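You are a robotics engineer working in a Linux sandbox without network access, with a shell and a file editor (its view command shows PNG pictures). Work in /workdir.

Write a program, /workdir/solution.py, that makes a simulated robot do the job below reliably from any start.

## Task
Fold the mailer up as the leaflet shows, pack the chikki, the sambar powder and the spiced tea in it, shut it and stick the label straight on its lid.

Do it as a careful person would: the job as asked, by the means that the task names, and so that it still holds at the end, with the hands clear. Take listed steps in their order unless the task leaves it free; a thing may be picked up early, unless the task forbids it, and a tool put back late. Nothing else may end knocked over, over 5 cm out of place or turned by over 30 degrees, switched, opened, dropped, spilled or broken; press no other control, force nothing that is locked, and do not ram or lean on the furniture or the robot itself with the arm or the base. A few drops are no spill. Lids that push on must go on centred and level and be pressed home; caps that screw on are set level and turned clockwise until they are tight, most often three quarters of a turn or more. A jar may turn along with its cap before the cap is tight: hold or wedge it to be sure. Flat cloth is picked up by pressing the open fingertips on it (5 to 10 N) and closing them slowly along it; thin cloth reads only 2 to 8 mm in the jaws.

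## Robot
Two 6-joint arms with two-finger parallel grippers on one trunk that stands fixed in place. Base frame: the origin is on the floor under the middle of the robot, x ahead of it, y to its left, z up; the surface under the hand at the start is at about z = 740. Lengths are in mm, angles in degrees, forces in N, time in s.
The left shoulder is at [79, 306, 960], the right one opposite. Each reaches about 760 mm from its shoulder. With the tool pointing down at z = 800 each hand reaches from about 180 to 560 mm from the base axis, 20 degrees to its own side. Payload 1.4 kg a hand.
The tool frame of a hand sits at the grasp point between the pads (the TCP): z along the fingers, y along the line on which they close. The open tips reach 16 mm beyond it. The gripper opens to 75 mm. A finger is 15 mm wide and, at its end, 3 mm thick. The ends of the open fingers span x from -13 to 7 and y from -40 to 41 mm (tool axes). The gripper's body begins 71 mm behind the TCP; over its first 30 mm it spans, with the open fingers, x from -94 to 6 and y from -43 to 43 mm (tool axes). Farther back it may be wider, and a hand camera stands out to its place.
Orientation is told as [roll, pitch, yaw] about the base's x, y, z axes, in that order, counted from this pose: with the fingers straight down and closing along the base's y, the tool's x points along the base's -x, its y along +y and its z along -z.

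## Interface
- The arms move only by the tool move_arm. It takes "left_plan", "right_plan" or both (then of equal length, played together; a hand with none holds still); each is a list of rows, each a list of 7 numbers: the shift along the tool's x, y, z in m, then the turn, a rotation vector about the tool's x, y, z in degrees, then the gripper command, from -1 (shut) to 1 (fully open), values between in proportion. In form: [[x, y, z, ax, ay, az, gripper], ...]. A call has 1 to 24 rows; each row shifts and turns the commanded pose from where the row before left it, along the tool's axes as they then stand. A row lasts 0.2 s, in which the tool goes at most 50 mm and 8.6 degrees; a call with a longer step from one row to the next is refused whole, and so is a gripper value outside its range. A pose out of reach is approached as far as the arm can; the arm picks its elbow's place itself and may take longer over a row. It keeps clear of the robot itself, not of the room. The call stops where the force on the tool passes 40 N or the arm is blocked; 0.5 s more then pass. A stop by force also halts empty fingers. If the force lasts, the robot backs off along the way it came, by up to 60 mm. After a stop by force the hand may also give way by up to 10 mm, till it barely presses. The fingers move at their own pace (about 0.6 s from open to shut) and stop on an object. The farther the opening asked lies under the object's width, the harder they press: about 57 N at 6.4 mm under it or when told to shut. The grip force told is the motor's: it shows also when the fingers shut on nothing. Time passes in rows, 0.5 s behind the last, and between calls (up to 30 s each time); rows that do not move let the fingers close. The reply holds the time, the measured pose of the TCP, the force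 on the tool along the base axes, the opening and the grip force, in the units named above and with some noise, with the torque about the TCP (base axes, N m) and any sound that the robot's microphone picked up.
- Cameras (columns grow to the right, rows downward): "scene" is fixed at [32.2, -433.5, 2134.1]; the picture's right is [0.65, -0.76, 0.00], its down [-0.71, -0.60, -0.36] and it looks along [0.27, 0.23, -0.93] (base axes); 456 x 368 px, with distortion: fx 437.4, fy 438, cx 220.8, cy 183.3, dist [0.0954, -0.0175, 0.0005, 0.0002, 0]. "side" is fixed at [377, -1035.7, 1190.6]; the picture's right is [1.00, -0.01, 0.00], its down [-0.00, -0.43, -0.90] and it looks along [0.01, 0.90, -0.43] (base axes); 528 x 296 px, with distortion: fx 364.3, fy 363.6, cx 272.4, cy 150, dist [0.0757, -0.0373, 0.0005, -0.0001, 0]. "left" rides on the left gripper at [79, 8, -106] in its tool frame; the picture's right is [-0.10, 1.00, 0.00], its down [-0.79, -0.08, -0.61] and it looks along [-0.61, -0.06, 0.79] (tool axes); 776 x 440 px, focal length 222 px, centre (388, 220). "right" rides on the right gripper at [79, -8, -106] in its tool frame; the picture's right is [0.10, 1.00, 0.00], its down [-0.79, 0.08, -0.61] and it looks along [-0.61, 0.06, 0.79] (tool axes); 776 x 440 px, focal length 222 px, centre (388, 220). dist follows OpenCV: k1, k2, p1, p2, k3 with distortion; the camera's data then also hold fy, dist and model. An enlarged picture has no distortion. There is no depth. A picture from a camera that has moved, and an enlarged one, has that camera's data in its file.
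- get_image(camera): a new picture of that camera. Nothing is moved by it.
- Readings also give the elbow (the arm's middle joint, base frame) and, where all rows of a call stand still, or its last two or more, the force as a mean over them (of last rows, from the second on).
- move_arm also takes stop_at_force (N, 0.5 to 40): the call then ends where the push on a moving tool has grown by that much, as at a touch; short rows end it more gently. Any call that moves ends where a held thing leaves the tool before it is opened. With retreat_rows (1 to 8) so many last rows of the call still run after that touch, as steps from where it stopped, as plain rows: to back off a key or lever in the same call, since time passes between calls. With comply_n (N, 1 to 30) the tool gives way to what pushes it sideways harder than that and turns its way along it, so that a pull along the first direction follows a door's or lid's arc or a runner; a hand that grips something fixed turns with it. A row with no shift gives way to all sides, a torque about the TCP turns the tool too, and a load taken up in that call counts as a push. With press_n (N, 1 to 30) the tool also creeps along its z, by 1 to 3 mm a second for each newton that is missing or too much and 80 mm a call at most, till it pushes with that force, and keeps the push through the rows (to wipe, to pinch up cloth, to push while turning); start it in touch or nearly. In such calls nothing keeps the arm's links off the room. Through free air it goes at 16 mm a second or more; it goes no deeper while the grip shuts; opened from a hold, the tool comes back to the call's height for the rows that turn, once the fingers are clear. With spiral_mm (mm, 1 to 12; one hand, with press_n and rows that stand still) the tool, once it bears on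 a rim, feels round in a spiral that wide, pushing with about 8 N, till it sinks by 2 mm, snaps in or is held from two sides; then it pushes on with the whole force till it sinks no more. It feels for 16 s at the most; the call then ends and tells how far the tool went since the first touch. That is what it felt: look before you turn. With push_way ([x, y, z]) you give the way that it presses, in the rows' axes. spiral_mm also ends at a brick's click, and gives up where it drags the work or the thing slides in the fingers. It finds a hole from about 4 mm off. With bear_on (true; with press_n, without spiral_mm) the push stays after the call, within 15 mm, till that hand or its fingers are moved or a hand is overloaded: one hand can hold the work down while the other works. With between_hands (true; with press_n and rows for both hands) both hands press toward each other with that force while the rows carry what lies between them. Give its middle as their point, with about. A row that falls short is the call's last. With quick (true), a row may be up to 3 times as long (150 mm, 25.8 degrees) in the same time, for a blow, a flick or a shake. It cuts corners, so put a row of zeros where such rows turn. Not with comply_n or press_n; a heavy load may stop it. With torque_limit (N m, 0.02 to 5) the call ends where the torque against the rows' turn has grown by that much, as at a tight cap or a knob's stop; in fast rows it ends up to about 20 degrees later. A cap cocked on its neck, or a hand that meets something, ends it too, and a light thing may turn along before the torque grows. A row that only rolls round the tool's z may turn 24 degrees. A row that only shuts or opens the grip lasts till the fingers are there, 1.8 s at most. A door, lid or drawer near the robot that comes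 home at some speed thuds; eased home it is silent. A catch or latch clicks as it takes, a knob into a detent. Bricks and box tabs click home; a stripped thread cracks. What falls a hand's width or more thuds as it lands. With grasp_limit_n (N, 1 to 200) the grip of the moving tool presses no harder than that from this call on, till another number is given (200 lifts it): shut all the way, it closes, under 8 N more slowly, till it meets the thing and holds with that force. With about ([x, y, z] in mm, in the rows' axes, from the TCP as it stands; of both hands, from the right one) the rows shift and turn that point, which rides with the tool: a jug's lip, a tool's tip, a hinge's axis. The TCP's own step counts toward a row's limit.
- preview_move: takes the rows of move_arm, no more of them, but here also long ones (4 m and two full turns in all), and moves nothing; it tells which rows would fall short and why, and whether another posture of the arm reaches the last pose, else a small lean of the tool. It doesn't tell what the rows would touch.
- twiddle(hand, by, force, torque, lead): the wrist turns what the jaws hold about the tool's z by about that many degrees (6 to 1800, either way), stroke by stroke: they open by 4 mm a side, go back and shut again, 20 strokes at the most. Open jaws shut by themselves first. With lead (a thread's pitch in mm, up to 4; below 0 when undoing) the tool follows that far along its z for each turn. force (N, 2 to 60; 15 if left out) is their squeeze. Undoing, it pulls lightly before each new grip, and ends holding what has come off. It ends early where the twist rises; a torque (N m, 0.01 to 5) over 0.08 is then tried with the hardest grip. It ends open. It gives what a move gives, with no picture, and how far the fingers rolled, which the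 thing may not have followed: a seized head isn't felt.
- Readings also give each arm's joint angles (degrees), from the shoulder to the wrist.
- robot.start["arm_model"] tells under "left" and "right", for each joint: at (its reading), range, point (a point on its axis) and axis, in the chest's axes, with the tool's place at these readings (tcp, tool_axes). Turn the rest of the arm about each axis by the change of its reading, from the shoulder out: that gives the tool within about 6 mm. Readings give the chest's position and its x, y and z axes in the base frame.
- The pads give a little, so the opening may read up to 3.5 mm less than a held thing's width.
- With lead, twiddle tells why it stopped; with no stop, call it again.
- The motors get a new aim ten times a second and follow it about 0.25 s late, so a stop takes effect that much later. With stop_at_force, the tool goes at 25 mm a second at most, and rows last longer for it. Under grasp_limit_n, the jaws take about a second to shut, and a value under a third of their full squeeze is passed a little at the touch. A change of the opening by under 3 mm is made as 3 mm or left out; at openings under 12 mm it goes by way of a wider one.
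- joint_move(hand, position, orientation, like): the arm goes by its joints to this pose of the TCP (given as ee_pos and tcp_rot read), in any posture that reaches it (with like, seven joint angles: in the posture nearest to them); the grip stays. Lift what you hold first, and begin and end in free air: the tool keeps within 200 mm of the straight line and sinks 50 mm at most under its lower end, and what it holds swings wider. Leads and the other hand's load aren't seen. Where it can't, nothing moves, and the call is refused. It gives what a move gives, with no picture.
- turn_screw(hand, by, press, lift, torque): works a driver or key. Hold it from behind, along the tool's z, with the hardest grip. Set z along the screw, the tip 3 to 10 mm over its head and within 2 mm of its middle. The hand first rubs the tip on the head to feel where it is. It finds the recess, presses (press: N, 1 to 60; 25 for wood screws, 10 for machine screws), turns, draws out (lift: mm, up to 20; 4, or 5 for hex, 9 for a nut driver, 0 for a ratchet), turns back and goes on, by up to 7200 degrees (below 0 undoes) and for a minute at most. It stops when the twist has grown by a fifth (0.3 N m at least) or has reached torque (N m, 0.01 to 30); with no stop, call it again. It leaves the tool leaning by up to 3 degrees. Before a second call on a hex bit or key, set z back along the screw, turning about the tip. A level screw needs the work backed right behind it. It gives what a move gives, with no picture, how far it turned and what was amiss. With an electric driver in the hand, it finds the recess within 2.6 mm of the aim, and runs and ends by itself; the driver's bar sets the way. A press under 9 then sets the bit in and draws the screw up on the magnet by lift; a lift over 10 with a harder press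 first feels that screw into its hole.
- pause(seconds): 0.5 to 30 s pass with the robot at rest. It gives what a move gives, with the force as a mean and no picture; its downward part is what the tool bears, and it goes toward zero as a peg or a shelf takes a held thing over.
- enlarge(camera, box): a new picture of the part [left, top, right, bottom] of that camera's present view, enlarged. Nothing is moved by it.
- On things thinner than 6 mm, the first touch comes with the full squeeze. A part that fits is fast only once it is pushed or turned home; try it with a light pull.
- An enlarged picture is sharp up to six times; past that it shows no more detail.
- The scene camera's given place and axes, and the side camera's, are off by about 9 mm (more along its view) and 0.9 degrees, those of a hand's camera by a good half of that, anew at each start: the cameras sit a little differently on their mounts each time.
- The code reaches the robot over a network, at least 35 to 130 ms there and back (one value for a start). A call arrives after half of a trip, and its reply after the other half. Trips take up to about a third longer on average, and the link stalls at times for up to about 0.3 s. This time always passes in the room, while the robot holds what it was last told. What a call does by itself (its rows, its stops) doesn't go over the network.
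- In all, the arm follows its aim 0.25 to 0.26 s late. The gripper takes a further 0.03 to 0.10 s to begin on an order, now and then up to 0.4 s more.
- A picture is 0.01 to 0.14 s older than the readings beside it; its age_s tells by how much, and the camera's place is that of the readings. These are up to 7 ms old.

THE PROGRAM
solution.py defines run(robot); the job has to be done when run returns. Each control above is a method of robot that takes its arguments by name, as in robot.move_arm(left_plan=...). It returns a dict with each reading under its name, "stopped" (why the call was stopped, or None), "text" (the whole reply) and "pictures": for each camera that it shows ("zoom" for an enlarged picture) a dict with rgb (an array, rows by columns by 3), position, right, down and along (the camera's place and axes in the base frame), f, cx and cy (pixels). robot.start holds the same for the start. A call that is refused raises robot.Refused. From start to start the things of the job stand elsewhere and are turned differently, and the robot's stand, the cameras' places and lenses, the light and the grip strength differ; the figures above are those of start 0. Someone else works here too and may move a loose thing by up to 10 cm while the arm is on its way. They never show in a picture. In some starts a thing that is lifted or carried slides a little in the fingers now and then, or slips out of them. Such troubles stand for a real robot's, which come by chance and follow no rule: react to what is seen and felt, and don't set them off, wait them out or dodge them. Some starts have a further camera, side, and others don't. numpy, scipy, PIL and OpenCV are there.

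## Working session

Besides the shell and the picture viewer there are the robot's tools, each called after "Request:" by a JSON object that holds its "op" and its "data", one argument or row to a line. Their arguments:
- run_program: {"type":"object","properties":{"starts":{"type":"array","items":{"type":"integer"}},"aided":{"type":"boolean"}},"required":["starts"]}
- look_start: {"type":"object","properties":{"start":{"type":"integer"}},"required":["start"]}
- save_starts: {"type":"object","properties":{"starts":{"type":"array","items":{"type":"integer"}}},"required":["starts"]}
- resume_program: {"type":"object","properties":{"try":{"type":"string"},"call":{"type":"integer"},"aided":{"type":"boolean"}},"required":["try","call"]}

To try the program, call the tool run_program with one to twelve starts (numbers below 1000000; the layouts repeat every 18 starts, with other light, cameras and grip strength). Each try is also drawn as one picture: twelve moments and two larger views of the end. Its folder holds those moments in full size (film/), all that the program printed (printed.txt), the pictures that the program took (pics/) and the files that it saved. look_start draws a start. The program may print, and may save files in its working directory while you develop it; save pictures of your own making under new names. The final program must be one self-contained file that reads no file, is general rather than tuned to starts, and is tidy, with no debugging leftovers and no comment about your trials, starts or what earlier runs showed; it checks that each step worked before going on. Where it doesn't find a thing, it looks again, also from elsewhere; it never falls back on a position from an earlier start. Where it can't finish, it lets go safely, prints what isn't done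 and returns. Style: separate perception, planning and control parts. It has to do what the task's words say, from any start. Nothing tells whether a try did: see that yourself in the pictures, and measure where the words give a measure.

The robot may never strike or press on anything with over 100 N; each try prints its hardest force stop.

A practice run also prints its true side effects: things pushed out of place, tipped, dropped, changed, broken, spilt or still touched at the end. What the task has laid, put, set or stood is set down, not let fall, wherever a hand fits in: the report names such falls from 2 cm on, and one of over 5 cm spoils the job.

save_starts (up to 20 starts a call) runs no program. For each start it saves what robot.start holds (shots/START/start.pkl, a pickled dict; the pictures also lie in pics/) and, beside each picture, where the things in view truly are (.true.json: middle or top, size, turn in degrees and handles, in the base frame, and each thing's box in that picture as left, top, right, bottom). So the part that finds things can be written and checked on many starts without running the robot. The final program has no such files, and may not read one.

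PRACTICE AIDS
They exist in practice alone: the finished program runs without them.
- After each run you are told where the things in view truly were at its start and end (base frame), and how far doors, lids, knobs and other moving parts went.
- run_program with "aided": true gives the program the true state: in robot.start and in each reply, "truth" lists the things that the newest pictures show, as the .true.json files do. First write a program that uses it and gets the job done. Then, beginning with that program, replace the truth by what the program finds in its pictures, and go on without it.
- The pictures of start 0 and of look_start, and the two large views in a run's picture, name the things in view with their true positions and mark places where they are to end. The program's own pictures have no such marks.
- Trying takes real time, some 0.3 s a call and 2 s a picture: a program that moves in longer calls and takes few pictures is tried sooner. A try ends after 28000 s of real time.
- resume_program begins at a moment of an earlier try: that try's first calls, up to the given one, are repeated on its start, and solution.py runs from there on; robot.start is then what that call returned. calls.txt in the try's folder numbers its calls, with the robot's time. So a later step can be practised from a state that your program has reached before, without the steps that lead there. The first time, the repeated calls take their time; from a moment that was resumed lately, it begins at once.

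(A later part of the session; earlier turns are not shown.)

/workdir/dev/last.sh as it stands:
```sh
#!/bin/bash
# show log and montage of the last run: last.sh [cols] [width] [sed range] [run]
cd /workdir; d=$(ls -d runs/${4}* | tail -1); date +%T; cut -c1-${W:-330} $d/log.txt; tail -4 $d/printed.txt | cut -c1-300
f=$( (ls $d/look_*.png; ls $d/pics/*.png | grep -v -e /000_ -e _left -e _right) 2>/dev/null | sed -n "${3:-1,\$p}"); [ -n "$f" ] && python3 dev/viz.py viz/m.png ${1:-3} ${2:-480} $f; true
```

```bash
cd /workdir; W=230 dev/last.sh 3 480
```

```text
11:31:14
#101 deep r aim [-15. -59.   3.] is [-10.6 -57.3   2.1] F [-2.   1.6 15.4] o1 g2.1/59  T[366, 10, 742] y-88.0 t0 fe+=-6 i-=14 fe-=-6 front=89 back=16
#102 look held r q0.81/104/0 d [ 1.1 -1.1  1. ] E[368.4   5.4 739.6 -87.9] front=88 back=17 fe+=-9 i+=12 fe-=-7 i-=14 T[366, 10, 742] y-88.0 t0 fe+=-6 i-=14 fe-=-6 front=89 back=16
#104 look wing l q0.77/155/0 d [ 0.2 -2.6 -0.7] E[369.7   5.6 739.7 -87.9] front=87 back=16 fe+=-9 i+=12 fe-=-7 i-=14 T[366, 10, 742] y-88.0 t0 fe+=-6 fe-=-6 front=89 back=16
#106 in l err [-4.6  0.4 -2.6] rot [-0.3  0.8  0.4] off [ 3.7 -1.8  4.2] F [-0.3  6.6 -1.9] g32.2 T[366, 9, 742] y-88.0 t0 fe+=-6 fe-=-6 w-=2 front=89 back=18
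#107 shut l err [1.3 0.  1.2] rot [-0.5  0.   0.3] off [ 3.7 -1.8  4.2] F [-1.6 -2.5 -1.9] g2.1 T[366, 9, 742] y-88.0 t0 fe+=-6 fe-=-6 w-=35 front=89 back=16
#109 look [50 -8 35] r q0.66/91/1 d [-0.4 -4.5 -4.4] E[367.5   1.1 739.7 -87.5] front=84 back=44 lid=-2 fe+=-9 i+=12 fe-=-7 w-=35 i-=14 T[365, 9, 747] y-88.0 t6 fe+=-6 fe-=-6 w-=35 front=95 back=37
#109 [50 -8 35] felt 52 phi 43 seen 44 -2 e [1.2 2.  7.2] off [ 3.7 -5.6  7.4] F [-2.5  8.   0.5] T[365, 9, 747] y-88.0 t6 fe+=-6 fe-=-6 w-=35 front=95 back=37
#111 look [ 80 -15  35] r q0.54/87/6 d [-0.6 -0.  -2. ] E[364.3  -0.9 739.7 -87.4] front=85 back=70 lid=-3 fe+=-9 i+=12 fe-=-7 w-=34 i-=14 T[365, 9, 749] y-88.0 t7 fe+=-6 fe-=-6 w-=38 front=96 back=64 lid=-4
#111 [ 80 -15  35] felt 76 phi 67 seen 70 -3 e [-3.2  4.8 12.2] off [  3.7 -13.5   8.8] F [-0.4  7.8 -0.3] T[365, 9, 749] y-88.0 t7 fe+=-6 fe-=-6 w-=38 front=96 back=64 lid=-4
#113 look [100 -20  35] r q0.65/52/1 d [-3.9  5.6  1.5] E[362.3  -1.4 739.6 -87.1] front=88 back=97 lid=-13 fe+=-9 i+=12 fe-=-7 w-=35 o-=2 i-=14 T[364, 10, 746] y-87.0 t4 fe+=-6 i-=14 fe-=-6 w-=39 front=94 back=95 lid=-15
#113 [100 -20  35] felt 103 phi 82 seen 97 -13 e [-7.2 -5.3  5.9] off [  3.7 -16.    8.3] F [-4.7  6.8  3.3] T[364, 10, 746] y-87.0 t4 fe+=-6 i-=14 fe-=-6 w-=39 front=94 back=95 lid=-15
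#115 look [112 -25  35] r q0.69/47/1 d [-2.7  3.5  1.9] E[362.7  -0.4 739.6 -86.8] front=89 back=111 lid=-24 fe+=-9 i+=12 fe-=-7 w-=35 o-=2 i-=14 T[362, 10, 743] y-86.0 t1 fe+=-6 i-=14 fe-=-6 w-=39 front=91 back=109 lid=-20
#115 [112 -25  35] felt 119 phi 87 seen 111 -24 e [-10.   -7.3  -1.7] off [  3.7 -16.9   7.9] F [-3.7  6.3  1.9] T[362, 10, 743] y-86.0 t1 fe+=-6 i-=14 fe-=-6 w-=39 front=91 back=109 lid=-20
#118 [ 66 -13  35] felt 63 phi 55 seen 57 -0 e [-9.4  0.9 -1.1] off [ 1.1 -5.1  2.4] F [-4.3 -4.4  3.9] T[362, 10, 741] y-86.0 t0 fe+=-6 fe-=-6 w-=36 front=90 back=60 lid=-2
#119 regrip l err [-2.5  1.4 -0.8] rot [0.2 0.3 0.1] off [ 0. -0.  0.] F [-0.8 -1.6  0. ] g14.0 T[362, 10, 742] y-86.0 t0 fe+=-6 fe-=-6 w-=22 front=90 back=59 lid=-5
#120 shut l err [-0.9  0.4  0.4] rot [-0.3 -0.1 -0.1] off [ 0. -0.  0.] F [-0.5 -2.7 -0.7] g2.1 T[362, 11, 742] y-86.0 t0 fe+=-6 fe-=-6 w-=34 front=90 back=56 lid=-2
#122 [100 -32  30] felt 95 phi 70 seen 91 -21 e [-0.8  4.2  0.1] off [ 0.  -6.7 -1.2] F [-1.3  8.2  2.6] T[362, 11, 741] y-86.0 t0 fe+=-6 fe-=-6 w-=29 front=90 back=92 lid=-21
#124 [122 -44  30] felt 116 phi 82 seen 111 -29 e [-0.1  2.8  2.9] off [  0.  -14.1  -5.8] F [-0.1  5.9  4.9] T[362, 11, 741] y-86.0 t0 fe+=-6 i-=14 fe-=-6 w-=29 front=90 back=111 lid=-28
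#126 look [138 -51  30] r q0.60/20/6 d [-0.6 -0.1 -0.3] E[363.4   8.2 739.6 -87.4] base=2 front=90 back=138 lid=-48 fe+=-11 i+=12 fe-=-7 be-=-4 w-=30 t-=2 i-=12 T[362, 11, 742] y-86.0 t0 fe+=-6 i-=14 fe-=-6 w-=30 front=90 back=134
#126 [138 -51  30] felt 141 phi 90 seen 138 -48 e [-1.1 -5.4 -1.8] off [  0.  -13.9  -5.6] F [2.9 6.7 7.2] T[362, 11, 742] y-86.0 t0 fe+=-6 i-=14 fe-=-6 w-=30 front=90 back=134 lid=-43
#128 look [148 -55  30] r q0.47/20/0 d [-0.1  0.1 -0.2] E[363.5   8.1 739.6 -87.5] front=90 back=139 lid=-43 fe+=-11 i+=12 fe-=-7 be-=-4 w-=30 t-=2 i-=12 T[362, 11, 742] y-86.0 t0 fe+=-6 i-=14 be-=-5 fe-=-6 w-=30 front=89 back=137
#128 [148 -55  30] felt 145 phi 96 seen 139 -43 e [-0.9 -1.8  3.4] off [  0.  -17.5 -11.4] F [ 1.   2.1 12.2] T[362, 11, 742] y-86.0 t0 fe+=-6 i-=14 be-=-5 fe-=-6 w-=30 front=89 back=137 lid=-40
#130 look [148 -55  30] r q0.43/20/0 d [0. 0. 0.] E[363.5   8.1 739.6 -87.5] front=90 back=142 lid=-45 fe+=-11 i+=12 fe-=-7 be-=-4 w-=30 t-=2 i-=12 T[362, 11, 742] y-86.0 t0 fe+=-6 i-=14 be-=-12 fe-=-6 w-=30 front=89 back=141 lid=
#130 [148 -55  30] felt 148 phi 97 seen 142 -45 e [ 0.2 -4.4  1.1] off [  0.  -20.1 -15.5] F [-1.8  0.6 15.6] T[362, 11, 742] y-86.0 t0 fe+=-6 i-=14 be-=-12 fe-=-6 w-=30 front=89 back=141 lid=-42
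#132 look [148 -55  30] r q0.41/20/0 d [0. 0. 0.] E[363.5   8.1 739.6 -87.5] front=90 back=145 lid=-47 fe+=-11 i+=12 fe-=-7 be-=-4 w-=30 t-=2 i-=12 T[362, 11, 742] y-86.0 t0 fe+=-6 i-=14 be-=-17 fe-=-6 w-=30 front=89 back=143 lid=
#132 [148 -55  30] felt 150 phi 97 seen 145 -47 e [ 0.2 -5.9 -1.8] off [  0.  -21.5 -17.7] F [-2.3 -0.4 16.5] T[362, 11, 742] y-86.0 t0 fe+=-6 i-=14 be-=-17 fe-=-6 w-=30 front=89 back=143 lid=-44
#134 look [148 -55  30] r q0.32/20/1 d [0. 0. 0.] E[363.5   8.1 739.6 -87.5] front=90 back=146 lid=-49 fe+=-11 i+=12 fe-=-7 be-=-4 w-=30 t-=2 i-=12 T[362, 11, 742] y-86.0 t0 fe+=-6 i-=14 be-=-21 fe-=-6 w-=30 front=89 back=144 lid=
#134 [148 -55  30] felt 152 phi 98 seen 146 -49 e [ 0.5 -7.  -3.3] off [  0.  -22.3 -18.9] F [-2.5 -0.5 16.3] T[362, 11, 742] y-86.0 t0 fe+=-6 i-=14 be-=-21 fe-=-6 w-=30 front=89 back=144 lid=-46
#137 return l aim [-104.9   84.7  106.4] is [-105.3   85.6  107.3] F [ 0.4 -7.4 -0.3] o17 g2.1/59  T[362, 11, 742] y-86.0 t0 fe+=-6 be-=-12 fe-=-6 w-=4 front=89 back=86 lid=-26 flap=-20
#138 off l aim [-147.2   95.2  131. ] is [-147.9   97.7  131. ] F [ 2.1 -5.6  0.2] o16 g30.1/0  T[362, 11, 742] y-86.0 t0 fe+=-6 be-=-12 fe-=-6 w-=14 front=89 back=81 lid=-26
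#139 look passed l q0.65/161/1 d [ 3.   3.8 -0.7] E[362.2  10.  739.6 -87. ] front=90 back=82 lid=-28 fe+=-6 o+=-3 t+=3 i+=14 fe-=-9 be-=-13 w-=17 t-=2 i-=12 T[362, 11, 742] y-86.0 t0 fe+=-6 be-=-12 fe-=-6 w-=14 front=89 back=81 l
#141 look  r q0.83/195/0 d [ 1.3 -4.4 -1.4] E[363.9   8.2 739.6 -86.5] front=82 back=81 lid=-27 flap=-19 fe+=-6 be+=-4 w+=-5 o+=-3 t+=3 i+=14 fe-=-9 be-=-13 w-=16 t-=2 i-=12 T[362, 12, 741] y-86.0 t0 fe+=-6 i-=14 be-=-12 fe-=-6 w-
#142 pic side T[362, 12, 741] y-86.0 t0 fe+=-6 i-=14 be-=-12 fe-=-6 w-=14 front=84 back=80 lid=-26
== #142  E[363.9   8.2 739.6 -86.5] front=82 back=81 lid=-27 flap=-19 fe+=-6 be+=-4 w+=-5 o+=-3 t+=3 i+=14 fe-=-9 be-=-13 w-=16 t-=2 i-=12
```

```bash
cd /workdir; ls; wc -l parts/* dev/*.py; cat dev/mk.sh; cat dev/last.sh; cat build.sh
```

```text
build.sh
dev
log.txt
parts
parts_v1
pics
runs
shots
solution.py
start0
viz
   113 parts/10_geometry.py
    77 parts/15_mailer.py
   113 parts/20_kinematics.py
    49 parts/25_shapes.py
    94 parts/30_camera.py
    99 parts/32_sketch.py
   171 parts/34_belief.py
   155 parts/40_room.py
   149 parts/50_control.py
    27 dev/base0.py
    51 dev/cal1.py
    24 dev/cal2.py
    38 dev/cal3.py
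    24 dev/cal4.py
    36 dev/e1.py
     4 dev/e2.py
    56 dev/exp_common.py
   176 dev/h.py
    43 dev/kin.py
    16 dev/lag.py
     8 dev/mkstart.py
    13 dev/off.py
   222 dev/ops.py
   190 dev/ops_old.py
    27 dev/p1.py
    11 dev/p2.py
    11 dev/p3.py
     5 dev/p4.py
     1 dev/s10.py
     1 dev/state.py
     9 dev/stiff.py
    27 dev/t1.py
    13 dev/t2.py
    13 dev/t3.py
    13 dev/t4.py
    13 dev/t5.py
     8 dev/truth.py
    25 dev/viz.py
  2125 total
#!/bin/bash
# mk.sh run call : build for a resume at that checkpoint ; mk.sh : build for a fresh start
cd /workdir
if [ -n "$1" ]; then python3 -c "
import base64,glob
f=glob.glob('runs/$1*/state_$2.pkl')[0]; open('dev/state.py','w').write('STATE=%r\n'%base64.b64encode(open(f,'rb').read()))"; ./build.sh dev/state.py dev/h.py dev/ops.py dev/e2.py
else ./build.sh dev/h.py dev/ops.py dev/e2.py; fi
#!/bin/bash
# show log and montage of the last run: last.sh [cols] [width] [sed range] [run]
cd /workdir; d=$(ls -d runs/${4}* | tail -1); date +%T; cut -c1-${W:-330} $d/log.txt; tail -4 $d/printed.txt | cut -c1-300
f=$( (ls $d/look_*.png; ls $d/pics/*.png | grep -v -e /000_ -e _left -e _right) 2>/dev/null | sed -n "${3:-1,\$p}"); [ -n "$f" ] && python3 dev/viz.py viz/m.png ${1:-3} ${2:-480} $f; true
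#!/bin/bash
# usage: build.sh [extra files appended]
cd /workdir; cat parts/*.py "$@" > solution.py; python3 -c "import ast;ast.parse(open('solution.py').read())"
```

```bash
cd /workdir; cat parts/10_geometry.py parts/15_mailer.py
```

```text
import itertools

import cv2
import numpy as np

# ============================================================================
# Geometry: poses are 4 x 4 matrices, lengths mm, angles degrees
# ============================================================================

EX, EY, EZ = np.eye(3)
FINGERS_DOWN = np.diag([-1.0, 1.0, -1.0])


def vec(*values):
    return np.array(values, float)


def unit(v):
    return v / np.linalg.norm(v)


def cross(a, b):
    return vec(a[1] * b[2] - a[2] * b[1], a[2] * b[0] - a[0] * b[2], a[0] * b[1] - a[1] * b[0])


def sind(angle):
    return np.sin(np.radians(angle))


def cosd(angle):
    return np.cos(np.radians(angle))


def wrap(angle, period=360.0):
    return (angle + period / 2) % period - period / 2


def rot(turn):
    """Rotation matrix of a rotation vector."""
    return cv2.Rodrigues(np.radians(np.asarray(turn, float)))[0]


def turn_of(rotation):
    """Rotation vector of a rotation matrix."""
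    skew = vec(rotation[2, 1] - rotation[1, 2], rotation[0, 2] - rotation[2, 0], rotation[1, 0] - rotation[0, 1]) / 2
    sine, cosine = np.linalg.norm(skew), (np.trace(rotation) - 1) / 2
    if cosine < -0.99:
        return np.degrees(cv2.Rodrigues(np.ascontiguousarray(rotation))[0].ravel())
    return np.degrees(skew * (np.arctan2(sine, cosine) / sine if sine > 1e-9 else 1.0))


def pose(position=(0, 0, 0), rotation=np.eye(3)):
    result = np.zeros(rotation.shape[:-2] + (4, 4))
    result[..., :3, :3], result[..., :3, 3], result[..., 3, 3] = rotation, position, 1
    return result


def nudge(six):
    """Pose of a shift and a rotation vector."""
    return pose(six[:3], rot(six[3:6]))


def inverse(frame):
    return pose(-frame[:3, 3] @ frame[:3, :3], frame[:3, :3].T)


def apply(frame, points):
    return np.asarray(points, float) @ frame[:3, :3].T + frame[:3, 3]


def turned(point, turn):
    """Pose that turns about an axis through a point."""
    rotation = rot(turn)
    return pose(point - rotation @ point, rotation)


def difference(a, b):
    """Shift and turn from pose a to pose b, along a's axes."""
    step = inverse(a) @ b
    return np.r_[step[:3, 3], turn_of(step[:3, :3])]


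def blend(a, b, part):
    return a @ nudge(difference(a, b) * part)


def shifted(frame, shift):
    return pose(shift) @ frame


def heading(direction):
    return np.degrees(np.arctan2(direction[1], direction[0]))


def dot(a, b):
    return (a * b).sum(-1)


def units(vectors):
    return vectors / (np.linalg.norm(vectors, axis=-1, keepdims=True) + 1e-9)


def step(value, low, high):
    return np.clip((value - low) / (high - low), 0, 1)


def tool_axes(pointing, closing):
    """The tool's rotation with the fingers pointing one way and closing as nearly along another as can be."""
    z = unit(np.array(pointing, float))
    y = unit(closing - z * (z @ closing))
    return np.stack([cross(y, z), y, z], 1)


# ============================================================================
# The mailer: x along its length, y toward the lid, z up from the table
# ============================================================================

CARD = 3.0
SIDES = (1, -1)


class Panel:
    """A panel of the flat blank: its parent, a point of its crease, the way out from there, and its outline."""

    def __init__(self, parent, crease, out, outline):
        self.parent, self.crease, self.out = parent, vec(*crease, CARD / 2), vec(*out, 0)
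        self.axis, self.outline = cross(self.out, EZ), np.array(outline, float)

    def bend(self, angle):
        return turned(self.crease, self.axis * angle)


def mirrored(half, axis):
    """An outline from one half of it."""
    flip = vec(-1, 1) if axis == 0 else vec(1, -1)
    return list(half) + [point * flip for point in np.array(half, float)[::-1]]


def make_panels():
    notch = [(11 * cosd(a), -121.3 + 11 * sind(a)) for a in (0, 36, 72)]
    corner = [(60.3 + 22 * cosd(a), 271.8 + 22 * sind(a)) for a in (0, 30, 60, 90)]
    ear = np.array([(94.8, 62), (146, 62), (150, 66), (150, 103.5), (125, 117.7), (94.8, 120)])
    wing = np.array([(87, 124), (103.5, 129.7), (114, 137), (125, 149.5), (135, 163), (140.8, 173.5), (140.8, 211.5),
                     (87, 230.5)])
    panels = {
        "base": Panel(None, (0, 59), (0, -1), mirrored([(98.2, -59), (98.2, 59)], 0)),
        "front": Panel("base", (0, -59), (0, -1), mirrored([(94.8, -59), (94.8, -121.3)] + notch, 0)),
        "back": Panel("base", (0, 59), (0, 1), mirrored([(94.8, 59), (94.8, 121.7)], 0)),
        "lid": Panel("back", (0, 121.7), (0, 1), mirrored([(87, 121.7), (87, 236.6)], 0)),
        "flap": Panel("lid", (0, 236.6), (0, 1), mirrored([(82.3, 236.6)] + corner, 0)),
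    }
    for s in SIDES:
        def strip(parent, half):
            return Panel(parent, (s * half[0][0], 0), (s, 0), mirrored([(s * x, y) for x, y in half], 1))

        panels["front ear", s] = Panel("front", (s * 94.8, -91), (s, 0), ear * (s, -1))
        panels["back ear", s] = Panel("back", (s * 94.8, 91), (s, 0), ear * (s, 1))
        panels["wing", s] = Panel("lid", (s * 87, 177), (s, 0), wing * (s, 1))
        panels["outer", s] = strip("base", [(98.2, 60.3), (161.2, 60.3)])
        panels["top", s] = strip(("outer", s), [(161.2, 56.4), (168.1, 56.4)])
        panels["inner", s] = strip(("top", s), [(168.1, 56.2), (229.5, 52.5), (229.5, 42), (232, 42), (232, 20),
                                                (229.5, 20)])
    return panels


PANELS = make_panels()
NAMES = list(PANELS)
SLOTS = [np.array([(89.3, 19), (94.5, 19), (94.5, 43), (89.3, 43)]) * (s, t) for s in SIDES for t in SIDES]


def placed(name, angles):
    """The pose that takes a panel from the flat blank to where these crease angles put it.

    The base has an angle, too: the weight of the lid can tip it up about its back crease.
    """
    panel = PANELS[name]
    bend = panel.bend(angles.get(name, 0.0))
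    return bend if panel.parent is None else placed(panel.parent, angles) @ bend


def all_placed(angles):
    frames = {None: np.eye(4)}
    for name, panel in PANELS.items():
        frames[name] = frames[panel.parent] @ panel.bend(angles.get(name, 0.0))
    return np.array([frames[name] for name in NAMES])


def hangs_on(name, other):
    return name is not None and (name == other or hangs_on(PANELS[name].parent, other))
```

```bash
cd /workdir; cat dev/h.py; cat dev/e2.py
```

```text
import pickle
np.set_printoptions(precision=1,suppress=True,linewidth=200)
LOGF=open('log.txt','w')
def P(*a): print(*a,file=LOGF,flush=True)
def tool(z,y):
    z=unit(np.array(z,float)); y=np.array(y,float); y=unit(y-z*(y@z)); return np.stack([cross(y,z),y,z],1)
def stance(cam,lean=0,pitch=0):
    '''cam: heading (deg, mailer frame) the camera stands toward; lean: hand body toward +X; pitch: fingers point toward +Y'''
    return rot(EX*pitch)@rot(EY*lean)@rot(EZ*(cam-180))@FINGERS_DOWN
TNAMES={'mailer front wall':'front','mailer back wall':'back','mailer lid':'lid','mailer tuck flap':'flap'}
for s_,w_ in ((1,'right'),(-1,'left')):
    TNAMES.update({f'mailer {w_} front ear':('front ear',s_),f'mailer {w_} back ear':('back ear',s_),f'mailer {w_} outer wall':('outer',s_),f'mailer {w_} wall top':('top',s_),f'mailer {w_} inner wall':('inner',s_),f'mailer {w_} lid wing':('wing',s_),f'mailer {w_} wing':('wing',s_)})
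def short(k): return k if isinstance(k,str) else ''.join(w[0] for w in k[0].split())+'+-'[k[1]<0]
class Count:
    def __init__(s,robot,n): s.r,s.n,s.start,s.Refused=robot,n,robot.start,robot.Refused
    def __getattr__(s,k):
        def f(**a):
            s.n+=1; r=getattr(s.r,k)(**a); s.last=r; upd(r); return r
        return f
TANG={}; ANG={}; M=np.eye(4); TRUE={}; BLOCKS=[]; DATA=[]; SHOTS=[0]
def upd(r):
    for t in r.get('truth',[]):
        TRUE[t['name']]=t
        if t['name'] in TNAMES and 'now' in t: TANG[TNAMES[t['name']]]=t['now']
def fix(): M[:]=B.frame; ANG.update(B.angles)
def tr():
    t=TRUE.get('mailer'); seen=[TNAMES.get(x['name']) for x in RB.last.get('truth',[])]
    return ('T%s y%s t%s '%([int(c) for c in t['centre']],t['yaw'],t['tilt']) if t else '')+' '.join('%s=%d'%(short(k),round(v)) for k,v in TANG.items() if abs(v)>1.5 and k in seen)
def est(): return 'E%s '%B.values[:4]+' '.join('%s=%d'%(short(k),round(v)) for k,v in B.angles.items() if abs(v)>1.5)
def show(h,tag=''):
    Mi=inverse(M); a=h.aim; P('#%d'%RB.n,tag,h.name[0],'aim',apply(Mi,a.place),'is',apply(Mi@h.tcp,a.on),'F',h.force@M[:3,:3],'o%.0f'%np.linalg.norm(other(h).force),'g%.1f/%.0f'%(h.gap,m.reply[h.name+'_grip_force']),(m.reply['stopped'] or '')[:90],*[l[:200] for l in m.reply['text'].split('\n') if any(w in l for w in ('sound','hear','short','clear','reach'))],tr())
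def other(h): return R if h is L else L
def room(h,ang=None,touched=(),arm=True): return Room(M,ang or ANG,BLOCKS,other(h).balls() if arm else None,touched)
def balls(h,a): return arm_balls(h.errors,h.errors.reading_for(a.into(M).tcp)[0],a.gap)
def score(h,a,ang=None,touched=(),working=28,arm=True):
    d=room(h,ang,touched,arm).eases(balls(h,a),working); d['reach']=h.margin(a.into(M))/14; n=min(d,key=d.get); return '%.2f%s'%(d[n],short(n))
def plan(h,steps,arm=True,tag=''):
    """steps: (aim, rotations, angle changes, touched, working) in the mailer frame"""
    aims,least=choose_stances(h.errors,[(a.into(M),M[:3,:3]@r,room(h,{**ANG,**an},t,arm),w) for a,r,an,t,w in steps])
    aims=[a.into(inverse(M)) for a in aims]
    P('plan',tag,h.name[0],'%.2f'%least,*['%s(%s)'%(score(h,a,{**ANG,**st[2]},st[3],st[4],arm),desc(a.rotation)) for a,st in zip(aims,steps)])
    return aims
def desc(r): return 't%d>%d c%d'%(round(np.degrees(np.arccos(np.clip(-r[2,2],-1,1)))),round(heading(-r[:,2])),round(heading(r[:,0])))
def go(h,*aims,tag=None,ok=False,**k):
    lo=min(h.margin(a.into(M)) for a in aims); g=min(arm_gap(balls(h,a),other(h).balls()) for a in aims)
    if g<12: P('  arms gap',round(g))
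    if g<-5: raise Halt('arms')
    why=m.go(h,[a.into(M) for a in aims],**k)
    if tag is not None or why or lo<4: show(h,str(tag)+('' if lo>4 else ' MARGIN %d'%lo))
    if why and not ok: raise Halt(why)
    return why
class Halt(Exception): pass
def park(h,z=130,x=230,y=-10):
    s=-h.sign; swing(h,Aim((s*x,y,z),stance(90-90*s,s*15),h.aim.gap),keep=True)
def run(robot):
    try: main(robot)
    except Halt as e: P('HALT',e)
    except Exception:
        import traceback; P(traceback.format_exc()[-900:])
    pickle.dump(DATA,open('data.pkl','wb'))
def both(la,ra,step=20,turn=5,tag=None,**k):
    lw,rw=[],[]; l0,r0=L.aim,R.aim
    for a,b in zip(la,ra):
        a,b=a.into(M),b.into(M); n=max(len(spaced(l0,[a],step,turn)),len(spaced(r0,[b],step,turn)))
        lw+=[l0.toward(a,(i+1)/n) for i in range(n)]; rw+=[r0.toward(b,(i+1)/n) for i in range(n)]; l0,r0=a,b
    why=m.play({L:lw,R:rw},**k)
    if tag is not None or why: show(L,tag); show(R,tag)
    return why
def swing(h,a,touched=(),keep=False):
    q,mar=h.errors.reading_for(a.into(M).tcp)
    if mar<3: P('swing margin',h.name,round(mar),q)
    o=other(h)
    if arm_gap(balls(h,a),o.balls())<40 and not o.aim.push.any() and not keep: park(o)
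    way,least=route(room(h,touched=touched),h.errors,h.aim_q,q,a.gap)
    if least<15: P('  route room',round(least),len(way),score(h,a,working=0))
    why=m.travel(h,way,a.into(M))
    if why: show(h,'swing'); raise Halt(why)
    d=difference(h.reading,h.command)
    if np.linalg.norm(d[:3])>9 or np.linalg.norm(d[3:])>4: P('  DESYNC',h.name,d); m.resync(h)
def here(h): return h.aim.into(inverse(M))
def wait(s,tag=None):
    m.take(RB.pause(seconds=s))
    if tag is not None: P('#%d'%RB.n,tag,tr())
def pic(c): RB.get_image(camera=c); P('#%d'%RB.n,'pic',c,tr())
def zoom(c,p,half=60):
    if c in('left','right'): C=(L if c=='left' else R).camera(); f,cx,cy=222,388,220
    else: p0=START['pictures'][c]; C=camera_pose(p0); f,cx,cy=p0['f'],p0['cx'],p0['cy']
    d=apply(inverse(C)@M,p); u,v=cx+f*d[0]/d[2],cy+f*d[1]/d[2]
    return RB.enlarge(camera=c,box=[int(u-half),int(v-half*.6),int(u+half),int(v+half*.6)])
def view_of(h,picture):
    view=View(picture); C=inverse(h.camera())
    for o in m.hands: view.hide(apply(C,o.balls()),RADII)
    return view
def draw(view,sk,txt=''):
    im=np.clip(view.rgb,0,255).astype(np.uint8).copy(); mt=sk.matches()
    for p,q in zip(sk.pixels,mt): cv2.circle(im,(int(p[0]*4),int(p[1]*4)),4,(0,255,0) if q>.4 else (255,0,0),-1,shift=2)
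    cv2.putText(im,txt,(5,430),0,0.6,(255,255,0),2); return im
def fit_best(h,view):
    base=B.values.copy(),B.covariance.copy(); best=None; rng=np.random.default_rng(0); local=B.part[h.errors][h.errors.LOCAL]
    for attempt in range(8):
        B.values[:],B.covariance=base[0],base[1].copy()
        if attempt: B.loosen(5,1.5,[1]+[6]*16); B.covariance[local,local]+=np.r_[[0.5]*3,[2]*3]**2
        f=Fit(B,view,h.errors,h.camera); f.learn_card()
        if attempt>1: B.values[:]+=0.6*f.across@np.linalg.solve(np.linalg.cholesky(f.slopes@f.across+1e-6*np.eye(len(f.slopes))).T,rng.normal(size=len(f.slopes)))
        f.refine(1 if attempt<2 else 0.6,14 if attempt else 8); q,n=f.quality(); q-=0.04*(attempt>0)
        if best is None or q>best[0]: best=q,n,attempt,f,B.values.copy(),B.covariance.copy()
        if best[0]>(0.75 if attempt==0 else 0.62) or n<30: break
    q,n,attempt,f,B.values[:],B.covariance=best
    return f,(q,n,attempt),base
def look(h,tag='',scans={},quiet=False,need=0.45):
    picture=RB.get_image(camera=h.name)['pictures'][h.name]
    h.q=h.linkage.solve(camera_pose(picture)@inverse(h.errors.mount))[0]
    DATA.append(dict(n=RB.n,cam=h.name,pic=picture,reply={k:v for k,v in m.reply.items() if k!='pictures'},truth=dict(TRUE),ang=dict(TANG),state=state(),command=h.command))
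    B.new_posture(h.errors,h.q); B.loosen(0.3,0.1,[0.2]+[1.2]*16); view=view_of(h,picture); t0=apply(inverse(B.frame)@h.tcp,(0,0,16))
    for name,c in scans.items():
        f=Fit(B,view,h.errors,h.camera); f.learn_card(); a,sc=f.scan(name,c); B.expect(name,a,4)
    f,q,base=fit_best(h,view); cv2.imwrite('look_%03d.png'%RB.n,draw(view,f.sketch(),'%d %s %s %.2f'%(RB.n,h.name,tag,q[0]))[...,::-1])
    if q[0]>need: f.accept()
    else: B.values[:],B.covariance=base
    for o in m.hands: o.rebase()
    fix()
    if not quiet or q[0]<0.7: P('#%d'%RB.n,'look',tag,h.name[0],'q%.2f/%d/%d'%q,'d',apply(inverse(B.frame)@h.tcp,(0,0,16))-t0,est(),tr())
    return q[0]
def state(): return dict(values=B.values.copy(),cov=B.covariance.copy(),postures=[h.errors.posture for h in m.hands],true=dict(TRUE))
def done(tag=''):
    S={k:v for k,v in START.items() if k not in('pictures','truth','text')}; S['pictures']={k:{a:b for a,b in v.items() if a!='rgb'} for k,v in START['pictures'].items()}; pickle.dump((RB.n,state(),S),open('state_%d.pkl'%RB.n,'wb')); P('== #%d %s'%(RB.n,tag),est())
def setup(start):
    global m,L,R,B
    m=Motion(type('S',(),{'start':start})); L,R=m.hands; B=Belief([L.errors,R.errors])
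def restore(st):
    B.values[:]=st['values']; B.covariance[:]=st['cov']; L.errors.posture,R.errors.posture=st['postures']; TRUE.update(st['true']); fix(); blocks()
def blocks():
    BLOCKS[:]=[Block(pose((*t['centre'][:2],740),rot(EZ*t['yaw'])),t['size']) for n,t in TRUE.items() if n in('chikki','sambar powder','spiced tea','label feeder')]
def begin(robot,free=True):
    global RB,START
    n=0
    if 'STATE' in globals():
        import base64; n,st,START=pickle.loads(base64.b64decode(STATE))
    else: START=robot.start
    RB=Count(robot,n); RB.last=robot.start; setup(START); m.robot=RB; upd(robot.start); blocks()
    m.take(robot.start if 'left_ee_pos' in robot.start else RB.pause(seconds=0.5))
    if n: restore(st)
    for h in m.hands: h.restart(h.gap if h.gap>1 else 0)
    if n and free:
        for h in m.hands: m.resync(h)
def survey():
    B.assume([0,1,3],[400,40,-90],[300,300,90]); fix()
    ways={h:spaced(h.aim,[Aim((310,h.sign*150,990),FINGERS_DOWN,75)],40,6) for h in m.hands}; m.play(ways)
    for h in m.hands:
        p=RB.get_image(camera=h.name)['pictures'][h.name]; view=view_of(h,p); B.new_posture(h.errors,h.q)
        g=np.mgrid[300:600:8,-450:450:8,740:741].reshape(3,-1).T; seen=apply(inverse(h.camera()),g); c=view.at(view.project(seen[view.shows(seen)]))
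        t=tint(c)@unit(TINT_OVER_TABLE); table=np.median(c[(t>np.percentile(t,10))&(t<np.percentile(t,45))],0); view.card=table*np.exp([0.3,0.08,-0.11])
        if h is L:
            x=Fit(B,view,h.errors,h.camera).locate(np.arange(-180,180,4),350); B.assume([0,1,3],x,[30,30,5]); P('located',x)
            v0=B.values.copy(); f=Fit(B,view,h.errors,h.camera); f.learn_card(); f.refine(0.4,10)
        else:
            f=Fit(B,view,h.errors,h.camera); f.learn_card(); f.refine(1,12)
        q=f.quality(); P('survey',q,est(),tr()); f.accept(); cv2.imwrite('look_%03d.png'%RB.n,draw(view,f.sketch())[...,::-1])
        DATA.append(dict(n=RB.n,cam=h.name,pic=p,reply={k:v for k,v in m.reply.items() if k!='pictures'},truth=dict(TRUE),ang=dict(TANG),state=state(),command=h.command))
    for h in m.hands: h.rebase()
    fix(); blocks()
def fingertips(h):
    view=View(RB.enlarge(camera=h.name,box=[283,136,493,255])['pictures']['zoom'])
    tips=np.array([(5.7,s*(h.gap/2+2),16) for s in (-1,1)]); red=view.rgb[...,0]
    pred=lambda:view.project(apply(inverse(h.errors.true_mount()),tips)).ravel()
    dark=red<0.55*np.median(red[:100])+0.45*np.percentile(red[-30:],20); n,lab=cv2.connectedComponents(np.uint8(dark)); seen=[]
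    for p in pred().reshape(2,2):
        row=lab[-5]; xs=np.flatnonzero(row); x=xs[np.abs(xs-p[0]-np.sign(p[0]-388)*60).argmin()]
        ys,xs=np.nonzero(lab==row[x]); seen+=[xs[ys<ys.min()+3].mean(),ys.min()-0.5]
    P('tips',h.name,np.array(seen)-pred()); B.observe(pred,np.array(seen),1.5,B.part[h.errors][16:22]); h.rebase()
def calibrate():
    for h in m.hands:
        m.go(other(h),[Aim((300,-h.sign*380,950),FINGERS_DOWN,75)]); Z=rot(EZ*-B.values[3])
        swing(h,Aim((0,20,45),Z@FINGERS_DOWN,75)); look(h); fingertips(h)
        for p,r in (((0,0,70),rot(EX*-h.sign*25)@rot(EZ*-h.sign*90)),((0,0,70),rot(EY*-25)@rot(EX*h.sign*15)@rot(EZ*-h.sign*30))):
            swing(h,Aim(p,Z@r@FINGERS_DOWN,75)); look(h)
def main(robot):
    begin(robot)
    deep_hold(R,-15); expect({'front':(88,4)}); look(R,'held')
    raise_back(L); deep_off(R); expect({'front':(84,4)}); look(R); pic('side'); done()
```

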